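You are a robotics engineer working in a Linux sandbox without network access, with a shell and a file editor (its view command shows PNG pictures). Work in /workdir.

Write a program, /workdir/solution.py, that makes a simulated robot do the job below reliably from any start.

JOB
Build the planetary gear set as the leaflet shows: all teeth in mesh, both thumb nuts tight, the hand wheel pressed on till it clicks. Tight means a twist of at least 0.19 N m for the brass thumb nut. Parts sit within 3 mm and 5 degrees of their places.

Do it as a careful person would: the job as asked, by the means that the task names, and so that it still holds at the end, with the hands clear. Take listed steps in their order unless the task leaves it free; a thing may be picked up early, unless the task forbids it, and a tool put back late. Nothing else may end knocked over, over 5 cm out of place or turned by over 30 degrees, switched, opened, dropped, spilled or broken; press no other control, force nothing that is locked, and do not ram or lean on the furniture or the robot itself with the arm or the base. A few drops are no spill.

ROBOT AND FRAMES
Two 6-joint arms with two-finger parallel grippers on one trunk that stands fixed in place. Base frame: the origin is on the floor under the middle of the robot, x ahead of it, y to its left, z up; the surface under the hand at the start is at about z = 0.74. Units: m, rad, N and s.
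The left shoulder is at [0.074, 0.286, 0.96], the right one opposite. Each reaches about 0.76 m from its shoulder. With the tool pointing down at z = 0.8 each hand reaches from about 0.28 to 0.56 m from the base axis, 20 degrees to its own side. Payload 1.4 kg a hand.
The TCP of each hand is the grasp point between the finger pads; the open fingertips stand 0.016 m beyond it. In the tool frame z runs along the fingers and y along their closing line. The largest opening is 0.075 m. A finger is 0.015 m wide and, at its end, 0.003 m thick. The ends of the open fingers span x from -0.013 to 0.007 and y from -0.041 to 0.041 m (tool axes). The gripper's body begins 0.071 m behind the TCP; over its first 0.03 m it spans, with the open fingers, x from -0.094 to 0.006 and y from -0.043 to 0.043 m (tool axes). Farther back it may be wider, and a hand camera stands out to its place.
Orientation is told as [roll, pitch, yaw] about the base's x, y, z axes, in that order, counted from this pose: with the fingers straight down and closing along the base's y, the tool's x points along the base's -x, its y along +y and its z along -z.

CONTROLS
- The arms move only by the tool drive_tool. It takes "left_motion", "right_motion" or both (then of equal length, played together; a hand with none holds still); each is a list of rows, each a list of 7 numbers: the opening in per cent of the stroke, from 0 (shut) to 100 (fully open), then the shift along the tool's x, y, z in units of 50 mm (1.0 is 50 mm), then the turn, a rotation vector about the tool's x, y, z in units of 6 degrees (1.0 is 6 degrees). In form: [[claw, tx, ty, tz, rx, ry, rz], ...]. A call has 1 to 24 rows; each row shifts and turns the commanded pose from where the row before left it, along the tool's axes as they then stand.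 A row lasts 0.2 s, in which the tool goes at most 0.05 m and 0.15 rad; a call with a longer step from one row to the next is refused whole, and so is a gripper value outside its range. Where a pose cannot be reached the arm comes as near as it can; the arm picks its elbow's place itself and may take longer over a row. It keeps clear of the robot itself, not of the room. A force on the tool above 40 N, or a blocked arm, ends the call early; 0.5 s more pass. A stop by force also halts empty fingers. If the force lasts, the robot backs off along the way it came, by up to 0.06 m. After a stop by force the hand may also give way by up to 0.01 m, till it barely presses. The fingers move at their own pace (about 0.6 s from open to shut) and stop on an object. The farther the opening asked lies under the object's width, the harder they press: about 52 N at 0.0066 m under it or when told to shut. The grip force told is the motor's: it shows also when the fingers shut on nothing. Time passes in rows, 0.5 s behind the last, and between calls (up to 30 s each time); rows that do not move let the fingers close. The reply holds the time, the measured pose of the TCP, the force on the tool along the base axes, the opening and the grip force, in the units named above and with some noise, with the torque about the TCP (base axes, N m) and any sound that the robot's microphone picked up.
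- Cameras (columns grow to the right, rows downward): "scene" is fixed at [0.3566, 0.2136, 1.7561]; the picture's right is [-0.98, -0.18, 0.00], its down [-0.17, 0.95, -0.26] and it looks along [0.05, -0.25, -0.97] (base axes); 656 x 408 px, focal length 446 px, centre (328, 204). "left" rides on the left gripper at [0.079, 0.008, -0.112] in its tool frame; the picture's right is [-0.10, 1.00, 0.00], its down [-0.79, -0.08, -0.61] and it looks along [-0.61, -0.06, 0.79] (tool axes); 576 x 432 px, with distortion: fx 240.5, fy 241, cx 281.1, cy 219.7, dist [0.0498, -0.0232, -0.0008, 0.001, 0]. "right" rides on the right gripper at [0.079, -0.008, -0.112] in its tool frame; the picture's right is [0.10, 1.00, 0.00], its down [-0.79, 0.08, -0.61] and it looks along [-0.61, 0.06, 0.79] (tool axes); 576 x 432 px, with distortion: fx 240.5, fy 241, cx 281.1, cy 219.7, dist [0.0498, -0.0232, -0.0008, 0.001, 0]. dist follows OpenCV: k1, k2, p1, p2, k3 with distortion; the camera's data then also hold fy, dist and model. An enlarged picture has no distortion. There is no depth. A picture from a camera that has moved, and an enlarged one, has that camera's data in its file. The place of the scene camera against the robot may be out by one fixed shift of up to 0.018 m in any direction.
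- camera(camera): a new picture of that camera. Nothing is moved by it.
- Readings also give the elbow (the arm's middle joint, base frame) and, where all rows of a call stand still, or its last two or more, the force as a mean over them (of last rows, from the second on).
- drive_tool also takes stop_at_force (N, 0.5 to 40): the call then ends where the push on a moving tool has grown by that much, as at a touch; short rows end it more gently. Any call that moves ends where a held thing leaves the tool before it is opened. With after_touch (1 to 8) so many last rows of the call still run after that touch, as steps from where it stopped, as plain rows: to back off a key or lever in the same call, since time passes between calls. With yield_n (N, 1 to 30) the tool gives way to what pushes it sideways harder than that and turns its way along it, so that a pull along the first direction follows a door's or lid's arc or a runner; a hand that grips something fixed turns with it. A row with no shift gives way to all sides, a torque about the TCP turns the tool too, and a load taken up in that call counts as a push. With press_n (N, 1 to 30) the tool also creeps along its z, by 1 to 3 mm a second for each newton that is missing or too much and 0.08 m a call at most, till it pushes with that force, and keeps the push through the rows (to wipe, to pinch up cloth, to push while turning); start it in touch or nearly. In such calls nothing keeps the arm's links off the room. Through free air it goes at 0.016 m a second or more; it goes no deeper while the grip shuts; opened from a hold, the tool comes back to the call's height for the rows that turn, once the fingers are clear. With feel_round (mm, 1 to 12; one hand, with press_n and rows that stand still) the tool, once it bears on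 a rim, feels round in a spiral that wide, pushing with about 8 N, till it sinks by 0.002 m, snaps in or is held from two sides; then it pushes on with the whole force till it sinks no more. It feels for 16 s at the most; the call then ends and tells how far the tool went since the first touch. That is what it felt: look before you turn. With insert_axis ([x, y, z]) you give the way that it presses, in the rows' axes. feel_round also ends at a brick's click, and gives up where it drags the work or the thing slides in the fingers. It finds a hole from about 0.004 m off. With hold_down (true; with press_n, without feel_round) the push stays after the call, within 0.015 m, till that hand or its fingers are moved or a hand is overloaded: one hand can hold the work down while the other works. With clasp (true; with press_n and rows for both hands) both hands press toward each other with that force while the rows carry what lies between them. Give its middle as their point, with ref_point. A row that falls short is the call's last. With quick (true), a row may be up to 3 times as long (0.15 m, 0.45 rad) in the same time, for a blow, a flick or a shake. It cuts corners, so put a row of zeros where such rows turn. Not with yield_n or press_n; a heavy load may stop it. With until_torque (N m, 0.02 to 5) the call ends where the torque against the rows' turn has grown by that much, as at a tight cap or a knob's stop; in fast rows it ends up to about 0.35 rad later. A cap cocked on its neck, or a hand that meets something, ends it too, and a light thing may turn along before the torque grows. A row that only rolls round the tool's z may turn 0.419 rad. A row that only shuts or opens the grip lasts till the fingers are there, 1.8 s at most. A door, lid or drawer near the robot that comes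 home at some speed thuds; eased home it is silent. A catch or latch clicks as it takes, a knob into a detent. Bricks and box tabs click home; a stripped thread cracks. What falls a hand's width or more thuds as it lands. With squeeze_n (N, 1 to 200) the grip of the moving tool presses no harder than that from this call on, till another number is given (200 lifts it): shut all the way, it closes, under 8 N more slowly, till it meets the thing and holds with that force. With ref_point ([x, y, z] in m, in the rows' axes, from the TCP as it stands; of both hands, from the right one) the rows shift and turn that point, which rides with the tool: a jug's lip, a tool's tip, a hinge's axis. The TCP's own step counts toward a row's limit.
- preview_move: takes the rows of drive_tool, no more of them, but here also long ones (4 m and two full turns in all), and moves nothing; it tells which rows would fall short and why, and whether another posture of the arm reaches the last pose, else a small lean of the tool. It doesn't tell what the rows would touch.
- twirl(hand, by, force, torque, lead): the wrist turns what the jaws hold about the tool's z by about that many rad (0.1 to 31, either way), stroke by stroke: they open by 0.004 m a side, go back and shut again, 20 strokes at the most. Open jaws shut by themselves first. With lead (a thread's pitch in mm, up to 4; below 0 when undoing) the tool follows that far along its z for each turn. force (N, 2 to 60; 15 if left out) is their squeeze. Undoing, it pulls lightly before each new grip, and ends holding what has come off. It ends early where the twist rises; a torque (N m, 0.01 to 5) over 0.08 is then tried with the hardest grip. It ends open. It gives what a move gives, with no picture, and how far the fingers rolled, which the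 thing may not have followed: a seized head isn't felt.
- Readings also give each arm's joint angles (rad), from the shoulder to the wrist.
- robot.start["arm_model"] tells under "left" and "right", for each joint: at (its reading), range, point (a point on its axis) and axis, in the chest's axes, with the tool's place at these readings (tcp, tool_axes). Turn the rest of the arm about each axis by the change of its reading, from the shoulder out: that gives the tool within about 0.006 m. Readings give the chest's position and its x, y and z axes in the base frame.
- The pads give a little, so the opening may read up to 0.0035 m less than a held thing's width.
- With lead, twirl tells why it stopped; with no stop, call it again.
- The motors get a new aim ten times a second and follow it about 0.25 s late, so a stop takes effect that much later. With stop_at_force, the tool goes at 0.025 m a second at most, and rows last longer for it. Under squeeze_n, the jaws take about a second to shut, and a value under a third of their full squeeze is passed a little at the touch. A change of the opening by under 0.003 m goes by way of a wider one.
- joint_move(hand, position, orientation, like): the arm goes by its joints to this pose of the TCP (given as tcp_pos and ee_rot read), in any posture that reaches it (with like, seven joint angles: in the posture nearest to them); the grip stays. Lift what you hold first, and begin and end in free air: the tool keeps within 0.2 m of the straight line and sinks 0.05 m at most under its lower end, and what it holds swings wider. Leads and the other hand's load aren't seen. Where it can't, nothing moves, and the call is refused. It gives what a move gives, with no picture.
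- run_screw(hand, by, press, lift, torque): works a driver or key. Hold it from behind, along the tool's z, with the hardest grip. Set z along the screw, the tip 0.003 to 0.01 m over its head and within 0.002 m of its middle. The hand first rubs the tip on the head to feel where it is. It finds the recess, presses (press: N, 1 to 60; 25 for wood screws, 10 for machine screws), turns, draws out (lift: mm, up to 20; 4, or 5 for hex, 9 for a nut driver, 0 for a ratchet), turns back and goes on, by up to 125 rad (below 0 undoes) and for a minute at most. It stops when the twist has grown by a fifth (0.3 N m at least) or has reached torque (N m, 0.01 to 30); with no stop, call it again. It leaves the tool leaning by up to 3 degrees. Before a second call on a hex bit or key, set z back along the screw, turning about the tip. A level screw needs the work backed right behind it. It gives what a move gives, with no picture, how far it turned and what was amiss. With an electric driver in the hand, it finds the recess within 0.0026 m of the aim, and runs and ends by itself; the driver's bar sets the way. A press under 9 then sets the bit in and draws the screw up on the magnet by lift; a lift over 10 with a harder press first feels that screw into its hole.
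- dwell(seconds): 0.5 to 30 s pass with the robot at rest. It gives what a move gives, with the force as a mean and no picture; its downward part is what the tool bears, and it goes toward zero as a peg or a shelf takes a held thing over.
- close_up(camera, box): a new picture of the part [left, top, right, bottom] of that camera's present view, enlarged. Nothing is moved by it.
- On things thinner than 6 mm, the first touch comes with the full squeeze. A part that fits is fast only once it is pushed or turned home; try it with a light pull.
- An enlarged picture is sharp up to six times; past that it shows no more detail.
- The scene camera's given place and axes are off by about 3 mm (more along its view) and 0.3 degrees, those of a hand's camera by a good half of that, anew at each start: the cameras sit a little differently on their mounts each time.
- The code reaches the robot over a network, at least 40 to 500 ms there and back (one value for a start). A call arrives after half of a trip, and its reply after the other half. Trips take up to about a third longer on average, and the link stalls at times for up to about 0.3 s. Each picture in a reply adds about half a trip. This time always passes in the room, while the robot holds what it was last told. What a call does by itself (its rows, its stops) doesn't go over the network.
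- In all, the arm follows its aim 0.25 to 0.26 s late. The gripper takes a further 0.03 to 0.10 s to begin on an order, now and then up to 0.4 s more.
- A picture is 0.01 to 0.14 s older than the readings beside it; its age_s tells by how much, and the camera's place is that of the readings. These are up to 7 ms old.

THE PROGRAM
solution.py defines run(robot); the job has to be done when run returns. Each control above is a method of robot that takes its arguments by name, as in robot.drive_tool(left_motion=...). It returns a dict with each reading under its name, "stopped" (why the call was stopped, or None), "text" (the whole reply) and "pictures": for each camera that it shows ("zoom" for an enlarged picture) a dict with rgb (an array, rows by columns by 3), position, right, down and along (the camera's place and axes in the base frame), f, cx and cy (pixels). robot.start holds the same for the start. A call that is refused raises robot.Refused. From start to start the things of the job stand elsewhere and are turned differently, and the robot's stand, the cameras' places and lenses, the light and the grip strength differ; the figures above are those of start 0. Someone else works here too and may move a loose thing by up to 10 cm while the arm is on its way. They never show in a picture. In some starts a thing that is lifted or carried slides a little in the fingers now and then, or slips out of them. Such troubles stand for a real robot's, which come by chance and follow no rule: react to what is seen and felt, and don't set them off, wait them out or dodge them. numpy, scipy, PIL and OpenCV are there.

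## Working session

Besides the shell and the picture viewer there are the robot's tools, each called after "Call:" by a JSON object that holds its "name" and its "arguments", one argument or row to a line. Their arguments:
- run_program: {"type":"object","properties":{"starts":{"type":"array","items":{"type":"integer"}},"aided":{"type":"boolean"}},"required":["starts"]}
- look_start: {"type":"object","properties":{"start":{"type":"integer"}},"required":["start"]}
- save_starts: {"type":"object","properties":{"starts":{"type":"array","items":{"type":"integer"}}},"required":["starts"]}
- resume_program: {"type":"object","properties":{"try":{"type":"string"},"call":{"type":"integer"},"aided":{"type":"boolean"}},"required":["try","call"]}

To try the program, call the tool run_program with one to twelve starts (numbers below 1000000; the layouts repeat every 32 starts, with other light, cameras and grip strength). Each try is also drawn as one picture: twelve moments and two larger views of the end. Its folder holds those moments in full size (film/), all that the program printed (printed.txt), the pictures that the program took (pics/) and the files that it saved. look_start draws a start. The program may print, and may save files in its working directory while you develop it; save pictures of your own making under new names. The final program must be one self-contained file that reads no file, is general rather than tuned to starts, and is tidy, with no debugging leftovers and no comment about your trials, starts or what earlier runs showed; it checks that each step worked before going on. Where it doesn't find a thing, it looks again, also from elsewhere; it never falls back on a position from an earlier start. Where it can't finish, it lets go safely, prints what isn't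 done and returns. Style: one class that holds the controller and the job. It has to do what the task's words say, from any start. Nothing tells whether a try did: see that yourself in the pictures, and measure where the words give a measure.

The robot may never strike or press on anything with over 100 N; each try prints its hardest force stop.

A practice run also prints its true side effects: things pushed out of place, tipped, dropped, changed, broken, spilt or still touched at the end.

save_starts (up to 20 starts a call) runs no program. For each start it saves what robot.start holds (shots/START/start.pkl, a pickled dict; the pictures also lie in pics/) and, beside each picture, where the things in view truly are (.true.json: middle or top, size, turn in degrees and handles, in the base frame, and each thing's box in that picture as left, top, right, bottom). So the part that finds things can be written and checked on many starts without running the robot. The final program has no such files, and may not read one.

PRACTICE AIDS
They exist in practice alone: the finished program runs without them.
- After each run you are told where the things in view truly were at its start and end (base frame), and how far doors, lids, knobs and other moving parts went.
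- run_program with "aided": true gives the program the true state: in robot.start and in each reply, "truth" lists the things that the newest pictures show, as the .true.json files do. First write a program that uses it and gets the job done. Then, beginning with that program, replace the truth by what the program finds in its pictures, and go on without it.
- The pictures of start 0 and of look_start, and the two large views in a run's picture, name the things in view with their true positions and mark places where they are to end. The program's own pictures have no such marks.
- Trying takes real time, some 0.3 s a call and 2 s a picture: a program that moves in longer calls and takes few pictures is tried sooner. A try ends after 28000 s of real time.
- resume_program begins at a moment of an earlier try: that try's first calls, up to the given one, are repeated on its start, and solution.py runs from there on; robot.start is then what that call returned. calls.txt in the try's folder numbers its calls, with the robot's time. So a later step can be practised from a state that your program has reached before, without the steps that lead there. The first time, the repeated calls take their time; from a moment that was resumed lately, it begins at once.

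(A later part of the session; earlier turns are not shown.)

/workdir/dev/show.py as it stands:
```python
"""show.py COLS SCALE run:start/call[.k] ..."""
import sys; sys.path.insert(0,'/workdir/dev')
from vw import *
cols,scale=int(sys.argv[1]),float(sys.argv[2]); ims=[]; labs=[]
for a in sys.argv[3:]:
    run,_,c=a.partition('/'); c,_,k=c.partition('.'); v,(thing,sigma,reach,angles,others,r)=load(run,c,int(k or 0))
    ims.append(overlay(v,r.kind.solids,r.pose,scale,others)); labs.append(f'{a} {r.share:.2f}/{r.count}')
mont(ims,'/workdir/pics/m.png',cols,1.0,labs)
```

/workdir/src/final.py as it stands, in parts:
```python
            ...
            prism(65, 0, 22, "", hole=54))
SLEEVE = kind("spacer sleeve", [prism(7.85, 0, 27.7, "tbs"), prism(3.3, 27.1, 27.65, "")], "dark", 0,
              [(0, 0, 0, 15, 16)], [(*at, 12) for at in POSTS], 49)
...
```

View /workdir/pics/m.png

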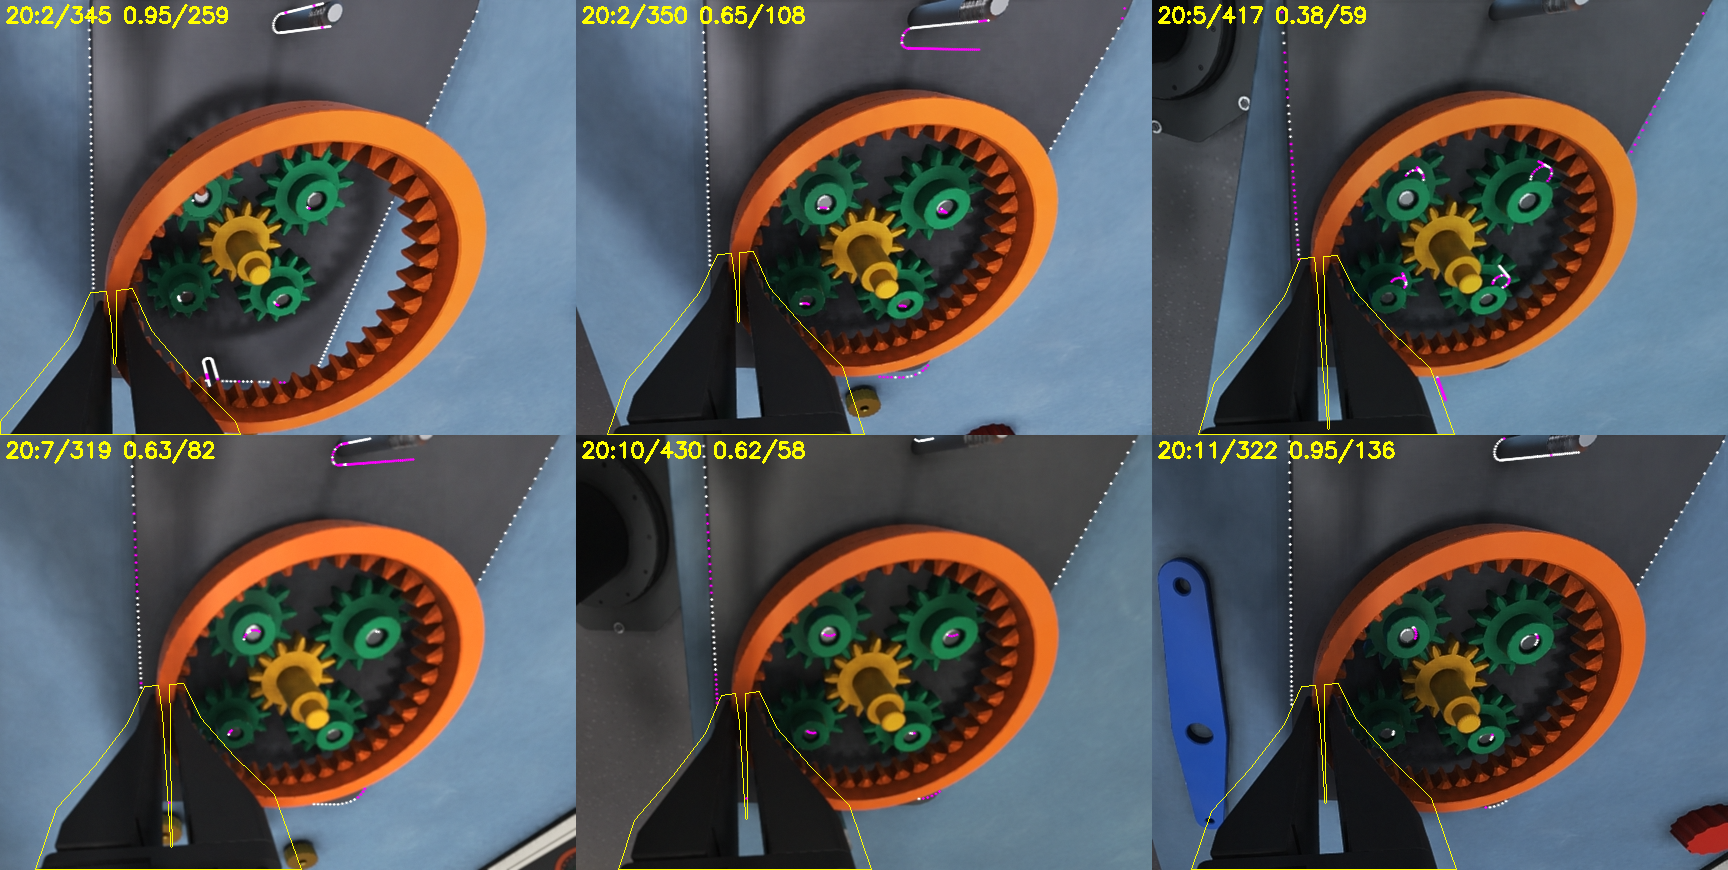

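```bash
cd /workdir; grep -H "spacer sleeve [01]" runs/020_start*/log.txt | sed 's/runs.020_start//; s/.log.txt//; s/spacer sleeve//; s/ r \[[^]]*\]//' | cut -c1-150 | awk 'NR%1==0' | head -120
```

```text
0:   [391]  0.77/98 d [ 0.7 -2.5 -1.2] at (447.4 320.7 738.8 yaw -0.0 lean 0.3) TRUE [-2.4 -0.7  1.4] tilt 0
0:   [394]  0.81/103 d [ 0.2 -0.8 -0.6] at (447.7 319.9 738.2 yaw -0.0 lean 0.2) TRUE [-2.7  0.2  2. ] tilt 0
0:   [400]  0.88/46 d [ 1.   0.  -0.3] at (447.7 321.6 755.5 yaw 0.1 lean 1.1) TRUE [-3.  -1.5  2.6] tilt 0
0:   [402]  0.94/44 d [-0.4 -0.5 -0.2] at (405.6 48.6 816.7 yaw -75.8 lean 0.5) TRUE [-3.7  2.5  2.5] tilt 0
0:   [408]  0.94/45 d [-0.4 -1.  -0.1] at (404.7 45.0 803.9 yaw -75.7 lean 0.4) TRUE [-2.8  3.   2.3] tilt 1
0:   [412]  0.94/44 d [-0.2 -1.  -0.1] at (403.5 43.4 803.4 yaw -76.1 lean 0.6) TRUE [-2.7  3.6  2.8] tilt 1
0:   check  0.73 93 [ 0.2  0.4 -0.4] [ 0.4 -0.1  0. ]
0:   [433]  0.78/100 d [ 2.3 -2.  -1.5] at (385.6 160.9 738.5 yaw 0.0 lean 0.3) TRUE [-3.5  2.   1.6] tilt 0
0:   [436]  0.83/106 d [0.3 0.3 0.3] at (385.9 161.2 738.8 yaw -30.0 lean 0.0) TRUE [-3.9  1.8  1.3] tilt 0
0:   [440]  0.93/63 d [ 0.9  0.6 -0. ] at (388.0 164.1 756.9 yaw -29.8 lean 1.4) TRUE [-4.1  1.3  1.2] tilt 0
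0:   [442]  0.93/63 d [ 0.1 -0.6  0.1] at (406.6 -123.0 818.8 yaw -45.8 lean 0.2) TRUE [-4.5  3.   1.3] tilt 1
0:   [448]  0.93/62 d [ 0.2 -0.3  0.1] at (400.5 -126.5 803.2 yaw -46.0 lean 0.3) TRUE [-3.4  2.6  0.9] tilt 1
0:   check  0.0 0 [0. 0. 0.] [0. 0. 0.]
0:   check  0.48 61 [ 0.4  0.4 -0.4] [ 0.  -0.1 -0. ]
0:   check  0.0 0 [0. 0. 0.] [0. 0. 0.]
0:   check  0.0 0 [0. 0. 0.] [0. 0. 0.]
0:   check  1.0 11 [ 0.3  0.5 -0. ] [-0.1  0.  -0. ]
0:   check  0.98 46 [0.5 0.1 0.7] [0. 0. 0.]
0:   check  0.0 0 [0. 0. 0.] [0. 0. 0.]
0:   check  0.9 44 [ 0.5 -0.  -0.1] [-0.  0.  0.]
0:   check  0.42 20 [ 0.1 -0.1 -0.1] [-0.  0. -0.]
0:   check  1.0 11 [ 0.2  0.3 -0. ] [-0.  0.  0.]
0:   check  0.34 16 [0.2 0.  0.1] [-0.  0. -0.]
0:   check  1.0 15 [ 0.3  0.5 -0. ] [-0.  0.  0.]
1:   [398]  0.86/110 d [ 1.5  1.1 -0.6] at (316.0 493.6 739.4 yaw 0.0 lean 0.0) TRUE [ 6.  -0.6  0.8] tilt 0
1:   [401]  0.87/111 d [-0.1  0.5 -0.1] at (315.9 494.2 739.3 yaw 30.0 lean 0.2) TRUE [ 6.1 -1.1  0.8] tilt 0
1:   [407]  0.56/25 d [ 0.5  0.1 -0. ] at (316.0 493.4 755.5 yaw 29.9 lean 0.5) TRUE [ 6.1 -0.3  0.7] tilt 0
1:   [415]  0.44/24 d [1.6 0.2 0. ] at (302.0 159.9 816.0 yaw -30.1 lean 0.6) TRUE [5.2 2.1 1.2] tilt 0
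1:   [423]  0.43/24 d [1.7 0.5 0.1] at (301.6 160.1 816.5 yaw -30.1 lean 1.0) TRUE [4.6 1.  0.7] tilt 0
1:   [431]  0.37/21 d [1.5 0.2 0.1] at (301.7 159.7 815.8 yaw -29.9 lean 0.6) TRUE [4.5 1.4 1.4] tilt 0
1:   [439]  0.34/21 d [ 3.3 -0.8  0.1] at (304.8 160.2 816.2 yaw -30.1 lean 1.7) TRUE [2.9 1.5 0.9] tilt 1
2:   [71]  0.83/106 d [ 0.5 -8.6 -0.6] at (373.4 79.9 739.4 yaw 0.0 lean 0.2) TRUE [-6.4  7.2  0.7] tilt 0
2:   [74]  0.87/111 d [-0.5 -1.3 -0.8] at (372.9 78.6 738.6 yaw -30.0 lean 0.1) TRUE [-5.8  8.4  1.6] tilt 0
2:   [79]  0.62/26 d [ 0.3 -0.3 -0.1] at (372.4 79.1 754.8 yaw -30.0 lean 1.1) TRUE [-5.6  8.8  1.4] tilt 1
2:   [88]  0.77/34 d [ 1.   0.2 -0.1] at (461.5 138.5 818.0 yaw -29.9 lean 1.2) TRUE [-6.3  6.3  1.2] tilt 1
3:   [540]  0.84/108 d [1.  1.6 0.3] at (393.7 321.1 740.3 yaw -0.0 lean 0.1) TRUE [ 5.3  5.  -0.2] tilt 0
3:   [543]  0.84/97 d [ 0.4  0.6 -0.1] at (394.1 321.7 740.3 yaw 0.0 lean 0.5) TRUE [ 4.8  4.4 -0.1] tilt 0
3:   [549]  0.83/50 d [-2.3 -0.4  0.4] at (398.2 316.6 748.6 yaw 0.3 lean 3.6) TRUE [ 5.9  5.1 -0.4] tilt 3
3:   [551]  0.98/51 d [ 1.9  0.1 -0.1] at (332.8 -101.0 814.9 yaw 10.8 lean 5.5) TRUE [6.5 6.7 1.3] tilt 7
3:   [557]  0.98/51 d [ 0.3  0.  -0.1] at (324.1 -103.2 811.0 yaw 11.0 lean 2.3) TRUE [7.3 7.8 0.2] tilt 3
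3:   [563]  0.96/50 d [ 0.  -0.1 -0.1] at (322.2 -103.5 808.4 yaw 11.0 lean 2.0) TRUE [7.2 7.2 0.8] tilt 3
3:   [568]  0.96/50 d [ 0.1  0.  -0.1] at (322.4 -102.1 808.2 yaw 11.1 lean 1.9) TRUE [5.9 6.8 0.9] tilt 3
3:   [579]  0.96/51 d [-0.1 -0.1 -0.1] at (332.5 -104.5 812.5 yaw 10.9 lean 2.1) TRUE [6.8 7.2 0.7] tilt 3
3:   [585]  0.98/51 d [ 0.1 -0.  -0.1] at (322.2 -101.9 805.9 yaw 10.8 lean 1.7) TRUE [7.1 7.6 1.3] tilt 2
3:   [590]  0.96/51 d [ 0.1  0.  -0.1] at (322.2 -101.7 807.0 yaw 10.8 lean 2.0) TRUE [7.2 7.3 1.2] tilt 3
3:   [595]  0.94/49 d [ 0.  -0.  -0.1] at (322.0 -101.5 806.4 yaw 10.9 lean 2.0) TRUE [7.4 7.1 0.8] tilt 3
3:   [606]  0.94/49 d [-0.1 -0.2 -0.1] at (332.8 -105.7 814.2 yaw 10.9 lean 2.3) TRUE [5.6 6.4 1. ] tilt 3
3:   [612]  0.96/50 d [ 0.1 -0.1 -0. ] at (323.6 -101.7 807.6 yaw 10.9 lean 1.9) TRUE [6.7 7.4 1.5] tilt 3
3:   [617]  0.98/51 d [-0.1  0.  -0. ] at (321.7 -102.9 809.8 yaw 10.9 lean 2.0) TRUE [7.6 7.6 1.3] tilt 3
3:   [622]  0.98/52 d [-1.4  0.  -0.2] at (320.9 -101.2 806.5 yaw 11.1 lean 1.8) TRUE [6.5 6.9 0.7] tilt 2
4:   [486]  0.85/108 d [-1.3 -0.9 -0.3] at (347.2 310.3 739.7 yaw 0.0 lean 0.2) TRUE [ 0.8 -5.3  0.4] tilt 0
4:   [489]  0.88/112 d [-0.3 -1.   0.1] at (346.9 309.3 739.9 yaw 0.0 lean 0.1) TRUE [ 1.1 -4.3  0.3] tilt 0
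4:   [493]  0.66/29 d [ 0.7 -1.  -0.2] at (345.0 308.3 758.4 yaw 0.1 lean 0.4) TRUE [-0.1 -5.3  0.7] tilt 1
4:   [501]  0.82/36 d [ 0.2 -1.  -0.2] at (381.1 197.1 816.5 yaw -14.8 lean 0.5) TRUE [-0.  -4.1  0.6] tilt 1
4:   [513]  0.82/104 d [-1.4 -0.6 -0.5] at (379.4 201.2 739.5 yaw 0.0 lean 0.2) TRUE [ 0.7 -4.2  0.7] tilt 0
4:   [516]  0.87/111 d [-0.2 -0.3 -0.2] at (379.1 200.8 739.2 yaw -15.0 lean 0.2) TRUE [ 0.9 -3.9  0.9] tilt 0
4:   [522]  0.89/39 d [ 0.  -0.6 -0.3] at (378.9 201.6 757.6 yaw -14.9 lean 1.0) TRUE [ 0.  -4.4  0.6] tilt 0
4:   [524]  0.91/40 d [-0.4  0.1 -0.3] at (482.6 109.1 817.0 yaw 9.8 lean 0.5) TRUE [-0.5 -3.1  2.1] tilt 1
4:   [530]  0.98/43 d [-0.2 -0.2 -0.2] at (482.1 105.8 806.0 yaw 9.7 lean 0.5) TRUE [-1.2 -2.9  2.1] tilt 1
4:   [535]  0.95/42 d [-0.4  0.1 -0.3] at (481.2 105.8 803.6 yaw 9.8 lean 0.4) TRUE [-1.3 -3.9  2.5] tilt 1
4:   [540]  0.98/42 d [ 0.3  0.1 -0.1] at (481.9 107.0 805.6 yaw 9.8 lean 0.6) TRUE [-1.9 -4.1  3.5] tilt 1
4:   check  0.63 81 [ 0.2 -0.3 -0.1] [ 0.1  0.1 -0. ]
4:   [564]  0.80/103 d [-1.1 -0.9 -0.9] at (334.7 125.8 739.1 yaw 0.0 lean 0.2) TRUE [ 0.4 -3.9  1. ] tilt 0
4:   [567]  0.88/112 d [ 0.1 -0.5 -0.3] at (334.8 125.4 738.8 yaw -30.0 lean 0.3) TRUE [ 0.3 -3.4  1.3] tilt 0
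4:   [571]  0.17/8 d [ 5.3 -4.9  0.1] at (340.4 121.4 758.1 yaw -29.9 lean 2.1) TRUE [-5.8  1.   1. ] tilt 1
4:   [579]  0.78/35 d [ 0.6 -0.3 -0.1] at (340.5 158.6 817.4 yaw -29.2 lean 0.5) TRUE [-0.4 -3.7  1.7] tilt 0
4:   [591]  0.80/102 d [-1.4 -1.3 -0.8] at (338.9 160.0 739.2 yaw 0.0 lean 0.2) TRUE [ 0.2 -4.   0.9] tilt 0
4:   [594]  0.88/112 d [-0.6 -0.9 -0. ] at (338.3 159.1 739.2 yaw -30.0 lean 0.2) TRUE [ 0.7 -3.1  1. ] tilt 0
4:   [600]  0.73/30 d [ 0.7  0.3 -0.1] at (338.0 159.8 758.3 yaw -30.0 lean 0.5) TRUE [-0.  -3.6  1.8] tilt 0
4:   [602]  0.93/38 d [ 0.4 -0.5 -0.2] at (350.7 -3.7 817.7 yaw -95.0 lean 0.8) TRUE [ 1.4 -1.1  2.4] tilt 0
4:   [606]  0.98/41 d [ 0.5 -0.6 -0.1] at (349.3 -3.1 804.0 yaw -95.2 lean 0.5) TRUE [ 0.7 -1.8  3.1] tilt 1
4:   check  0.0 0 [0. 0. 0.] [0. 0. 0.]
4:   check  0.74 95 [-0.1 -0.1 -0.3] [ 0.1 -0.2  0. ]
4:   check  0.0 0 [0. 0. 0.] [0. 0. 0.]
4:   check  0.0 0 [0. 0. 0.] [0. 0. 0.]
4:   check  0.0 0 [0. 0. 0.] [0. 0. 0.]
4:   check  0.92 47 [ 0.2 -0.  -0. ] [-0.1  0.1  0. ]
4:   check  0.27 3 [-0.1  0.1 -0. ] [-0. -0.  0.]
4:   check  0.77 36 [ 0.2 -0.4 -0.1] [-0.1  0.  -0. ]
4:   check  0.0 0 [0. 0. 0.] [0. 0. 0.]
4:   check  0.0 0 [0. 0. 0.] [0. 0. 0.]
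4:   check  1.0 4 [ 0. -0.  0.] [ 0.  0. -0.]
4:   check  0.0 0 [0. 0. 0.] [0. 0. 0.]
5:   [71]  0.82/105 d [ 0.3 -4.1 -0.9] at (440.3 52.9 739.1 yaw 0.0 lean 0.2) TRUE [ 2.8 -3.9  1. ] tilt 0
5:   [74]  0.90/115 d [-0.8 -0.4 -0.2] at (439.5 52.5 738.9 yaw -30.0 lean 0.3) TRUE [ 3.5 -3.5  1.2] tilt 0
5:   [79]  0.51/24 d [-0.3 -0.8 -0. ] at (437.2 51.9 754.9 yaw -30.1 lean 1.2) TRUE [ 3.6 -2.7  1.2] tilt 0
5:   [89]  0.73/33 d [ 0.2 -1.1 -0. ] at (438.3 77.9 819.0 yaw -29.8 lean 0.8) TRUE [ 2.8 -4.   1.2] tilt 0
5:   [103]  0.81/104 d [-0.1 -3.7 -0.9] at (440.4 79.8 739.1 yaw 0.0 lean 0.3) TRUE [ 2.6 -3.9  1. ] tilt 0
5:   [106]  0.23/22 d [  4.4 -11.2   0. ] at (444.8 68.6 739.1 yaw -30.0 lean 0.0) TRUE [-23.8 103.4   1. ] tilt 0
9:   [538]  0.80/102 d [0.2 0.5 0.1] at (613.3 179.2 740.1 yaw 0.0 lean 0.1) TRUE [ 3.7 -9.2  0.1] tilt 0
9:   [541]  0.94/120 d [ 0.  -0.4 -0.4] at (613.3 178.8 739.7 yaw -15.0 lean 0.3) TRUE [ 3.6 -8.8  0.4] tilt 0
9:   [545]  1.00/72 d [ 0.5 -1.3 -0.2] at (613.3 180.7 756.1 yaw -14.6 lean 1.5) TRUE [ 3.4 -9.5  0. ] tilt 1
9:   [547]  0.96/69 d [ 0.4 -0.4 -0. ] at (371.6 56.8 812.9 yaw -44.7 lean 1.0) TRUE [ 3.2 -5.7  0.3] tilt 0
9:   [553]  0.92/67 d [ 0.3 -0.3  0.3] at (366.9 54.7 803.3 yaw -44.7 lean 0.5) TRUE [ 4.  -5.6 -0.1] tilt 1
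9:   [556]  0.99/72 d [ 0.4 -0.4  0.2] at (368.2 53.7 804.8 yaw -44.7 lean 0.4) TRUE [ 3.7 -5.6  0.4] tilt 1
9:   [567]  0.99/72 d [ 0.1 -0.  -0. ] at (368.0 54.6 813.1 yaw -44.6 lean 0.5) TRUE [ 2.9 -6.5  0.1] tilt 0
9:   [573]  1.00/73 d [ 0.5 -0.5  0.4] at (368.7 55.3 804.1 yaw -44.4 lean 0.2) TRUE [ 3.2 -6.3  1. ] tilt 1
9:   [577]  0.93/67 d [ 0.1 -0.   0.3] at (367.8 55.0 803.5 yaw -44.5 lean 0.2) TRUE [ 3.2 -6.  -0.4] tilt 1
9:   [581]  0.97/71 d [ 0.1 -0.1  0. ] at (368.3 53.8 804.8 yaw -44.5 lean 0.2) TRUE [ 3.7 -5.8  0.4] tilt 1
9:   check  0.87 111 [ 0.4 -0.2 -0.2] [-0.1  0.1 -0. ]
9:   [604]  0.80/102 d [-4.3 -2.3  0.3] at (535.8 261.3 740.3 yaw 0.0 lean 0.2) TRUE [ 4.2 -9.3 -0.1] tilt 0
9:   [607]  0.91/117 d [-0.1 -0.9 -0.2] at (535.7 260.4 740.1 yaw -15.0 lean 0.3) TRUE [ 4.2 -8.3  0.1] tilt 0
9:   [611]  1.00/69 d [ 0.3 -0.6 -0.1] at (535.0 260.5 753.7 yaw -14.9 lean 1.5) TRUE [ 3.7 -8.3  0.5] tilt 1
9:   [613]  0.97/67 d [ 0.2 -0.2  0.1] at (460.4 -94.9 814.7 yaw -44.8 lean 0.2) TRUE [ 1.6 -7.1  0.5] tilt 1
9:   [619]  1.00/69 d [ 0.2 -0.5  0.3] at (456.2 -93.7 807.2 yaw -44.6 lean 0.2) TRUE [ 2.7 -5.3 -0. ] tilt 1
9:   [624]  0.97/67 d [ 0.  0. -0.] at (453.7 -95.0 803.3 yaw -44.8 lean 0.1) TRUE [ 2.3 -6.  -0.2] tilt 1
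9:   [629]  1.00/69 d [ 0.4 -0.2 -0.1] at (454.5 -93.7 803.8 yaw -44.7 lean 0.2) TRUE [ 1.5 -7.3  0.3] tilt 1
9:   [644]  1.00/69 d [ 0.7 -0.3  0.2] at (456.2 -93.4 808.5 yaw -44.4 lean 0.6) TRUE [ 1.6 -6.6 -0.4] tilt 0
9:   [649]  1.00/69 d [ 0.3 -0.2  0.1] at (455.6 -93.7 806.0 yaw -44.5 lean 0.5) TRUE [ 2.3 -6.2  0.1] tilt 0
9:   check  0.0 0 [0. 0. 0.] [0. 0. 0.]
9:   check  0.66 64 [ 0.1  0.  -0.4] [0. 0. 0.]
9:   check  0.0 0 [0. 0. 0.] [0. 0. 0.]
9:   check  0.0 0 [0. 0. 0.] [0. 0. 0.]
9:   check  1.0 30 [-0.1 -0.1  0. ] [ 0. -0.  0.]
9:   check  0.81 29 [ 0.1 -0.  -0.1] [-0.1 -0.1  0. ]
9:   check  0.0 0 [0. 0. 0.] [0. 0. 0.]
9:   check  0.84 38 [ 0.4  0.2 -0. ] [ 0.  -0.1  0. ]
9:   check  0.0 0 [0. 0. 0.] [0. 0. 0.]
9:   check  0.0 0 [0. 0. 0.] [0. 0. 0.]
9:   check  0.68 34 [-0.6  0.2 -0.5] [ 0.  0. -0.]
```

```bash
cd /workdir; python3 dev/show.py 4 0.8 20:1/407 20:1/415 20:1/431 20:1/439 20:2/79 20:4/571 20:4/493 20:5/79 20:3/551 20:0/402 20:9/547 20:4/602
```

```text
(no output)
```

View /workdir/pics/m.png

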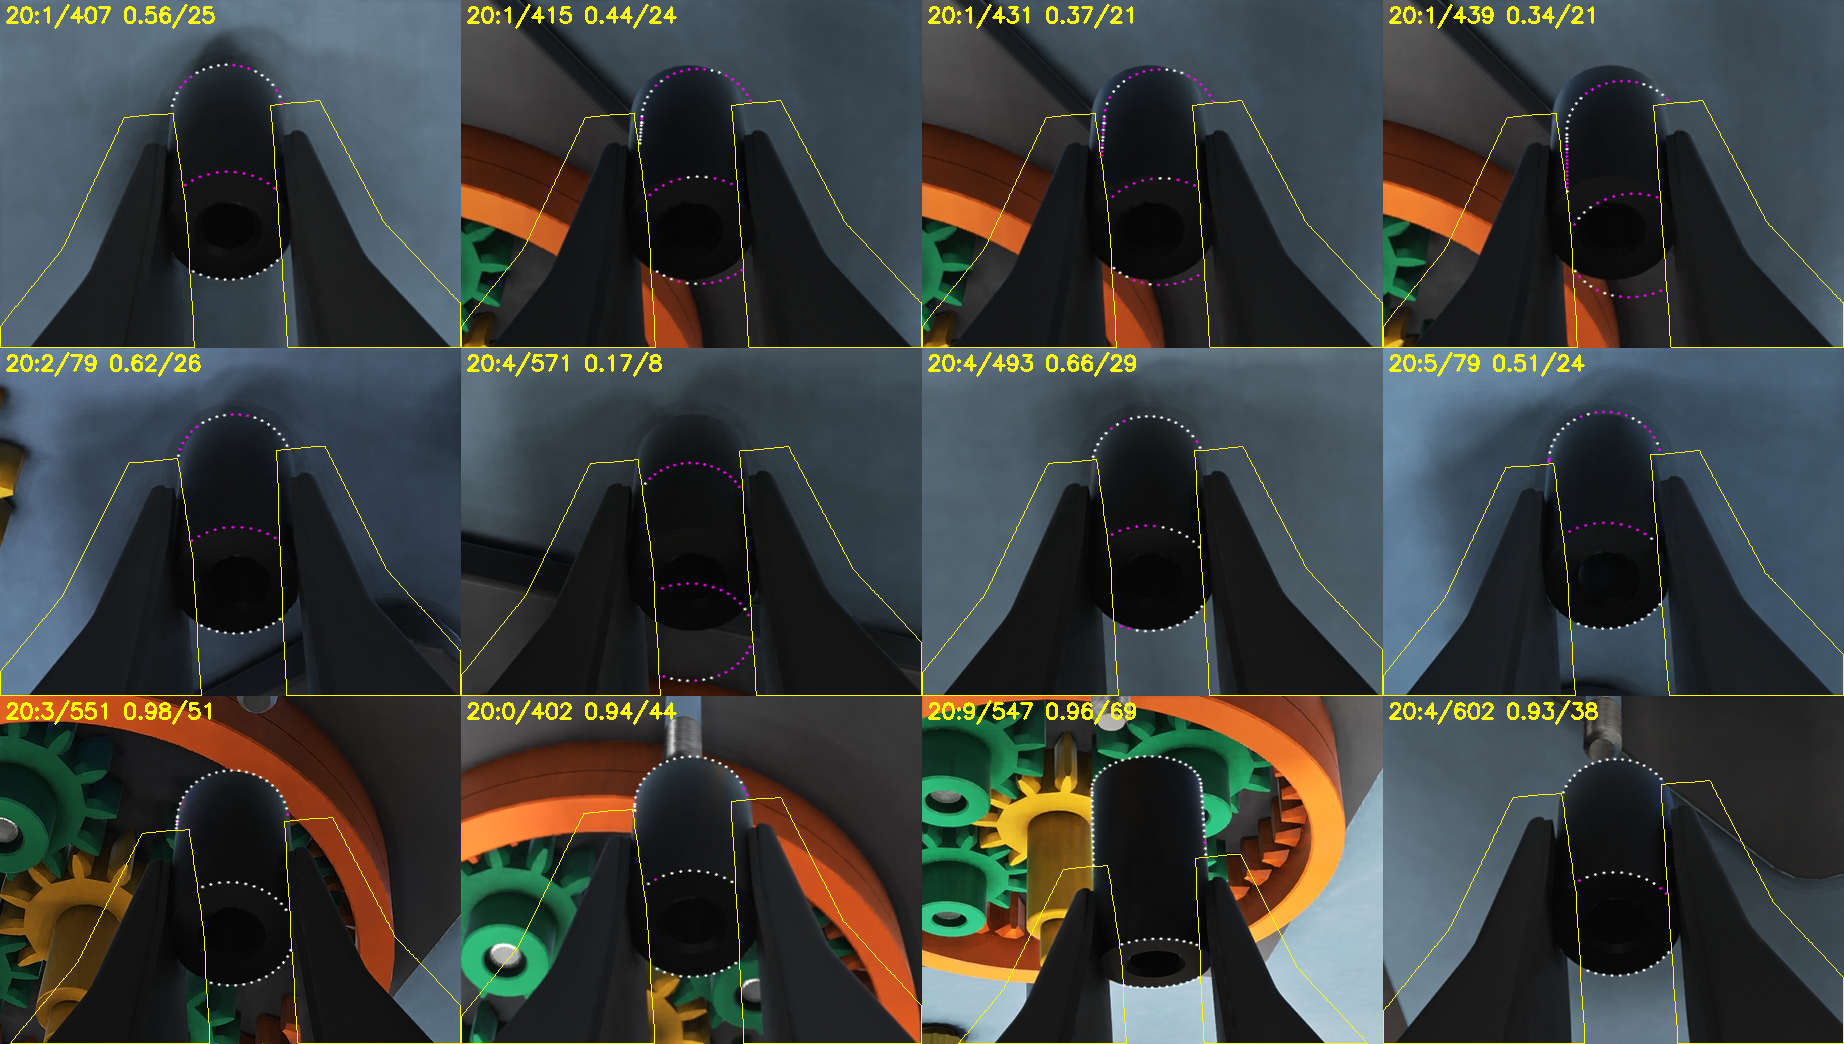

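```bash
cd /workdir; cat > dev/ctx.sh <<'E'
#!/bin/sh
# ctx.sh RUN START FROM TO : log lines between two call numbers
awk -v a=$3 -v b=$4 '{ if (match($0,/\[[0-9]+/) && RSTART<6) n=substr($0,RSTART+1,RLENGTH-1)+0; if (n>=a && n<=b) print }' /workdir/runs/$(printf %03d $1)_start$2/log.txt | sed 's/ cpu .*//; s/ joints allow.*//' | cut -c1-${5:-175}
E
grep -n "does not go on" -B1 runs/020_start*/log.txt | cut -c1-150; echo; awk '/pick planet/{buf=""} {buf=buf"\n"$0} /does not go on/{print buf; exit}' runs/020_start1/log.txt | sed 's/ cpu .*//' | cut -c1-175
```

```text
runs/020_start1/log.txt-155-[308-312] lower left 21.9 err [ 3.2  5.3 21.9] 1.9 lead [-2.5 -5.2 -8.4] F [1.1, -0.2, 1.7] cpu 0.0
runs/020_start1/log.txt:156:TROUBLE: the planet gear does not go on
--
runs/020_start3/log.txt-230-[455-459] lower left 21.1 err [ 4.7 -4.7 21.1] 8.3 lead [-33.7  17.6 -42.4] F [0.4, 2.3, 12.1] cpu 0.0
runs/020_start3/log.txt:231:TROUBLE: the ring gear does not go on
--
runs/020_start3/log.txt-314-[626-630] lower left 47.6 err [ 2.1 -1.7 47.6] 2.8 lead [-13.4   5.6  -4.3] F [0.7, -1.4, 2.6] cpu 0.0
runs/020_start3/log.txt:315:TROUBLE: the spacer sleeve does not go on
--
runs/020_start4/log.txt-191-[387-391] lower left 19.7 err [ 0.1 -0.6 19.7] 0.5 lead [ 0.7  1.3 -6.4] F [-2.0, -2.0, 2.7] cpu 0.0
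runs/020_start4/log.txt:192:TROUBLE: the planet gear does not go on


[251-261] pick planet gear right tilt 30 cost 9.1 w 16.8
   [263] planet gear 0.90/190 d [0.2 0.2 0.1] r [ 0.   0.1 -0. ] at (367.4 79.0 812.6 yaw 51.2 lean 0.5) TRUE [7.5 0.9 0.4] tilt 1
   [264] plate 0.94/280 d [ 1.5  1.  -0. ] r [0.2 0.2 0.3] at (347.7 53.6 740.0 yaw 5.5 lean 0.3) TRUE [ 6.2 -0.5  0. ] tilt 0
[265-268] settle err [ 0.2  0.6 -0.4] 0.5 lead [ 2.2 -0.6  0.8]
   [269] planet gear 0.83/174 d [ 0.  -0.1  0.3] r [0.1 0.  0.1] at (371.0 81.8 775.9 yaw 51.7 lean 0.2) TRUE [6.  2.2 0.1] tilt 0
   [270] plate 0.98/294 d [ 0.3 -0.9 -0. ] r [-0.  -0.1 -0.7] at (348.1 52.7 740.0 yaw 4.8 lean 0.1) TRUE [6.  0.3 0. ] tilt 0
[270-272] settle err [ 0.  -0.3 -0.7] 0.7 lead [3.  0.6 3.5]
   [273] planet gear 0.83/174 d [ 0.2 -0.2 -0.1] r [-0.  -0.  -0.1] at (371.4 79.5 775.2 yaw 51.1 lean 0.3) TRUE [6.6 1.4 0.8] tilt 0
   [274] plate 0.99/300 d [-0.4  0.4 -0.4] r [-0.1 -0.2 -0.1] at (347.7 53.1 739.6 yaw 4.7 lean 0.2) TRUE [ 6.4 -0.2  0.4] tilt 0
[274-277] settle err [-0.8 -0.7 -0.3] 0.5 lead [2.1 1.3 1.3]
   [278] planet gear 0.83/175 d [0.1 0.2 0.1] r [-0.   0.  -0.1] at (370.1 80.0 775.3 yaw 50.9 lean 0.4) TRUE [ 7.9  0.9 -0.3] tilt 0
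   [279] plate 0.96/296 d [-0.9  0.8  0.1] r [-0.1 -0.2  0.2] at (346.8 53.9 740.1 yaw 4.9 lean 0.2) TRUE [ 7.3 -0.9 -0.1] tilt 0
[279-282] settle err [ 0.8  0.8 -0. ] 0.3 lead [1.3 0.7 0.3]
[282-286] lower left 21.3 err [ 3.3  4.6 21.3] 1.5 lead [-2.  -3.9 -7.1] F [-0.4, -0.4, 1.9]
   [289] planet gear 0.92/192 d [ 0.1  0.2 -0.3] r [0.1 0.1 0.1] at (368.7 80.9 812.3 yaw 51.1 lean 0.2) TRUE [6.3 1.1 0.7] tilt 0
   [290] plate 0.96/280 d [ 1.4 -0.9 -0.3] r [0.2 0.2 0.4] at (348.2 53.0 739.7 yaw 5.3 lean 0.3) TRUE [5.7 0.1 0.3] tilt 0
[291-294] settle err [ 0.  -0.5 -1.3] 0.6 lead [3.6 0.5 2.1]
   [295] planet gear 0.82/173 d [0.3 0.3 0.1] r [-0.   0.  -0.1] at (371.6 80.2 774.4 yaw 51.4 lean 0.3) TRUE [6.4 1.7 0.6] tilt 0
   [296] plate 0.96/298 d [-0.  -0.4 -0.1] r [ 0.  -0.1 -0.5] at (348.2 52.6 739.9 yaw 4.8 lean 0.1) TRUE [5.8 0.4 0.1] tilt 0
[296-300] lower left 21.3 err [ 5.2  4.7 21.3] 1.5 lead [-1.7 -4.1 -7. ] F [0.0, -1.0, 1.1]
   [303] planet gear 0.90/188 d [0.3 0.2 0.1] r [ 0.1 -0.   0.1] at (369.8 80.1 812.7 yaw 51.0 lean 0.2) TRUE [7.2 0.9 0.3] tilt 0
   [304] plate 0.95/268 d [-0.8  1.3 -0. ] r [0.1 0.1 0.6] at (347.4 53.9 740.0 yaw 5.4 lean 0.1) TRUE [ 6.5 -0.8  0. ] tilt 0
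[305-306] settle err [ 0.1 -0.4 -0.5] 0.2 lead [ 0.7  0.  -0.4]
   [307] planet gear 0.83/175 d [-0.8  0.4 -0.1] r [0.1 0.1 0.1] at (369.7 81.5 775.4 yaw 51.4 lean 0.2) TRUE [7.2 0.5 0.6] tilt 0
   [308] plate 0.96/296 d [-0.5 -0.3 -0.5] r [-0.  -0.1 -0.4] at (347.0 53.5 739.5 yaw 4.9 lean 0.1) TRUE [ 7.1 -0.6  0.5] tilt 0
[308-312] lower left 21.9 err [ 3.2  5.3 21.9] 1.9 lead [-2.5 -5.2 -8.4] F [1.1, -0.2, 1.7]
TROUBLE: the planet gear does not go on
```

```bash
cd /workdir; for s in 0 1 2 3 4 5 7 9 10 11; do echo == $s; grep -E "\] (pick|lower)" runs/020_start$s/log.txt | sed 's/ cpu .*//; s/ lead.*F/ F/' | awk '/pick/{printf "\n%s", $0; next} {printf " | %s", $4}' | sed 's/ cost [^ ]*//'; echo; done | cut -c1-150 | grep -v "^$"
```

```text
== 0
[67-78] pick bridge right tilt 0 w 32.6 | 2.6
[109-121] pick sun gear left tilt 0 w 13.5 | 11.4 | 1.2
[177-186] pick planet gear right tilt 0 w 17.0 | -0.1
[210-221] pick planet gear right tilt 0 w 16.8 | -0.3
[245-256] pick planet gear right tilt 40 w 16.6 | 1.6
[268-278] pick planet gear right tilt 0 w 17.0 | -0.3
[300-312] pick planet gear right tilt 40 w 16.7 | 1.5
[324-336] pick planet gear right tilt 0 w 16.8 | -0.1
[357-369] pick ring gear left tilt 0 w 7.0 | -0.3
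[389-400] pick spacer sleeve left tilt 0 w 14.8 | -2.3
[431-440] pick spacer sleeve left tilt 20 w 14.6 | 0.2
[468-479] pick bridge right tilt 0 w 32.5 | -0.0
[526-535] pick thumb nut right tilt 0 w 24.8 | 0.2
[907-919] pick thumb nut right tilt 40 w 24.3 | -0.1
[932-944] pick thumb nut left tilt 0 w 24.6 | 7.5 | 7.0 | 0.2
== 1
[68-77] pick bridge left tilt 0 w 30.0 | 2.3
[107-118] pick sun gear left tilt 0 w 13.5 | -1.0
[137-148] pick planet gear right tilt 0 w 16.9 | -0.2
[172-183] pick planet gear right tilt 0 w 16.7 | 0.3
[204-214] pick planet gear right tilt 0 w 16.7 | 0.3
[251-261] pick planet gear right tilt 30 w 16.8 | 21.3 | 21.3 | 21.9 | 2.1
[332-342] pick planet gear left tilt 0 w 16.6 | -1.1
[362-373] pick ring gear left tilt 0 w 6.9 | -0.8
== 2
 | 0.1
[98-109] pick thumb nut right tilt 0 w 24.1 | 1.4
[121-131] pick sun gear left tilt 0 w 13.5 | 2.2
[163-173] pick sun gear right tilt 0 w 13.2 | 0.1
[193-205] pick planet gear right tilt 0 w 16.9 | -0.8
[227-236] pick planet gear right tilt 0 w 16.9 | -0.7
[262-271] pick planet gear right tilt 0 w 16.7 | -0.4
[292-301] pick planet gear right tilt 0 w 16.6 | -0.2
[332-342] pick ring gear left tilt 0 w 6.1 | 0.6
[374-383] pick ring gear left tilt 0 w 6.2 | 0.7
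[421-432] pick ring gear left tilt 0 w 6.5 | 0.8
[460-469] pick ring gear left tilt 0 w 6.6 | 0.5
[497-508] pick ring gear left tilt 0 w 6.0 | 0.7
[536-547] pick ring gear left tilt 0 w 6.5 | 0.6
[575-586] pick ring gear left tilt 0 w 6.4
== 3
[69-79] pick bridge left tilt 10 w 32.8 | 3.4
[111-120] pick planet gear right tilt 0 w 17.0 | 1.9
[151-161] pick sun gear left tilt 20 w 13.3 | -0.8
[183-192] pick planet gear right tilt 0 w 16.7 | 0.4
[219-230] pick planet gear right tilt 0 w 16.9 | 0.7
[263-274] pick planet gear right tilt 0 w 17.2 | 0.6
[300-312] pick planet gear right tilt 45 w 16.8 | 3.8
[324-335] pick planet gear right tilt 0 w 17.0 | 0.6
[366-377] pick ring gear left tilt 10 w 6.4 | 11.4 | 9.8 | 21.1 | 3.2
[481-493] pick ring gear right tilt 0 w 7.0 | 12.1 | 1.1
[538-549] pick spacer sleeve left tilt 0 w 14.6 | 48.0 | 47.4 | 47.6
== 4
[69-79] pick planet gear right tilt 0 w 16.8 | 2.1
[91-103] pick bridge right tilt 0 w 32.5 | 2.7
[173-182] pick sun gear left tilt 0 w 13.7 | -0.5
[203-217] pick planet gear right tilt 0 w 16.6 | 0.1
[246-257] pick planet gear right tilt 0 w 17.1 | -0.4
[296-306] pick planet gear right tilt 20 w 17.0 | 0.2
[328-340] pick planet gear right tilt 30 w 16.5 | 22.3 | 22.1 | 19.7 | 2.0
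[411-423] pick planet gear left tilt 0 w 16.9 | -1.2
[447-458] pick ring gear left tilt 0 w 7.1 | -0.9 | 0.4
[511-522] pick spacer sleeve left tilt 0 w 15.0 | -3.0 | -0.1
[589-600] pick spacer sleeve left tilt 0 w 15.0 | -2.7
[624-633] pick bridge right tilt 10 w 32.7 | 2.1 | 4.1 | 1.3
[710-721] pick thumb nut right tilt 0 w 24.4 | -0.2
[1109-1119] pick thumb nut right tilt 30 w 24.1 | -0.6
== 5
 | 0.7
[114-126] pick planet gear right tilt 0 w 17.0 | 0.4
[138-150] pick bridge left tilt 0 w 32.6 | 1.8
[202-211] pick sun gear left tilt 0 w 13.1 | 0.3
[236-247] pick planet gear right tilt 0 w 16.7 | -1.2
[282-293] pick planet gear right tilt 0 w 16.9 | -1.9
[323-332] pick planet gear right tilt 0 w 16.6 | -1.8
[358-368] pick planet gear right tilt 0 w 16.7 | -1.6
[400-410] pick ring gear left tilt 0 w 6.3 | 1.3
[436-447] pick ring gear left tilt 0 w 6.5 | 1.6
[475-484] pick ring gear left tilt 0 w 6.3 | 1.2
[512-523] pick ring gear left tilt 0 w 6.5 | 1.6
[554-565] pick ring gear left tilt 0 w 6.3 | 1.7
[592-601] pick ring gear left tilt 0 w 6.3
== 7
[68-79] pick bridge left tilt 0 w 32.7 | 1.0
[112-122] pick sun gear left tilt 0 w 13.1 | -0.4
[157-168] pick planet gear right tilt 0 w 16.5 | -0.5
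[190-199] pick planet gear right tilt 0 w 17.0 | -0.6
[220-230] pick planet gear right tilt 0 w 16.9 | -1.3
[253-263] pick planet gear right tilt 0 w 16.8 | -0.7
[299-310] pick ring gear left tilt 0 w 7.2 | 0.6
[355-364] pick ring gear left tilt 0 w 6.6 | 0.6
[397-408] pick ring gear left tilt 0 w 7.1 | 0.5
[436-445] pick ring gear left tilt 0 w 7.0 | 0.7
[478-487] pick ring gear left tilt 0 w 6.8 | 0.4
[520-530] pick ring gear left tilt 0 w 6.9 | 0.5
[558-567] pick ring gear left tilt 0 w 6.9
== 9
[67-79] pick thumb nut right tilt 0 w 24.7 | 2.2
[102-114] pick sun gear right tilt 0 w 13.5 | 2.5
[126-136] pick planet gear right tilt 0 w 16.9 | 2.4
[148-160] pick planet gear right tilt 0 w 16.8 | 1.8
[172-182] pick bridge right tilt 30 w 32.6 | 3.3
[234-244] pick sun gear right tilt 0 w 13.5 | 1.0
[276-285] pick planet gear right tilt 0 w 16.8 | -0.2
[307-318] pick planet gear right tilt 0 w 16.7 | -0.1
[354-364] pick planet gear right tilt 0 w 16.8 | -0.6
[393-405] pick planet gear left tilt 20 w 16.9 | -0.4
[427-439] pick ring gear left tilt 30 w 6.6 | 3.0
[474-485] pick ring gear right tilt 0 w 6.9 | 11.8 | 0.1
[535-545] pick spacer sleeve left tilt 30 w 14.5 | 24.1 | -1.1
[602-611] pick spacer sleeve left tilt 30 w 14.7 | 13.7 | -0.8
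[671-682] pick bridge right tilt 0 w 32.6 | 0.1
[716-727] pick thumb nut right tilt 0 w 24.4 | 0.8
[1142-1152] pick thumb nut right tilt 0 w 24.7 | -0.2
== 10
[69-82] pick planet gear left tilt 0 w 16.6 | 1.7
[94-105] pick bridge left tilt 0 w 32.7 | 2.7
[159-169] pick sun gear left tilt 0 w 13.5 | 11.1 | 1.0
[214-225] pick planet gear right tilt 0 w 16.9 | -1.2
[250-261] pick planet gear right tilt 0 w 16.9 | -1.3
[284-296] pick planet gear left tilt 0 w 16.8 | 21.2 | -0.4
[344-354] pick planet gear right tilt 50 w 16.9 | 1.6
[366-378] pick planet gear right tilt 0 w 16.7 | -0.5
[412-421] pick ring gear left tilt 0 w 6.7 | 1.3
[450-462] pick ring gear left tilt 0 w 7.1 | 1.3
[493-505] pick ring gear left tilt 0 w 6.7 | 1.4
[537-547] pick ring gear left tilt 0 w 6.8 | 2.1
[581-593] pick ring gear left tilt 0 w 6.9 | 1.8
[627-638] pick ring gear left tilt 0 w 6.8 | 1.9
[667-679] pick ring gear left tilt 0 w 7.2 | 2.2
[713-725] pick ring gear left tilt 0 w 6.8
== 11
[67-79] pick bridge right tilt 0 w 32.6 | 2.5
[111-121] pick sun gear left tilt 40 w 13.3 | -1.0
[133-142] pick sun gear left tilt 0 w 13.5 | 0.0
[164-173] pick planet gear right tilt 0 w 16.7 | 0.1
[194-203] pick planet gear right tilt 0 w 16.6 | -0.3
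[232-241] pick planet gear right tilt 0 w 16.9 | -0.8
[264-274] pick planet gear right tilt 0 w 16.6 | -1.2
[303-314] pick ring gear left tilt 0 w 6.1 | -0.8
[351-360] pick ring gear left tilt 0 w 6.4 | -0.9
[387-397] pick ring gear left tilt 0 w 6.3 | -0.8
[429-440] pick ring gear left tilt 0 w 6.2 | -0.5
[471-482] pick ring gear left tilt 0 w 6.3 | -0.8
[514-523] pick ring gear left tilt 0 w 6.3 | -0.7
[555-564] pick ring gear left tilt 0 w 6.3 | -0.6
[597-608] pick ring gear left tilt 0 w 6.3
```

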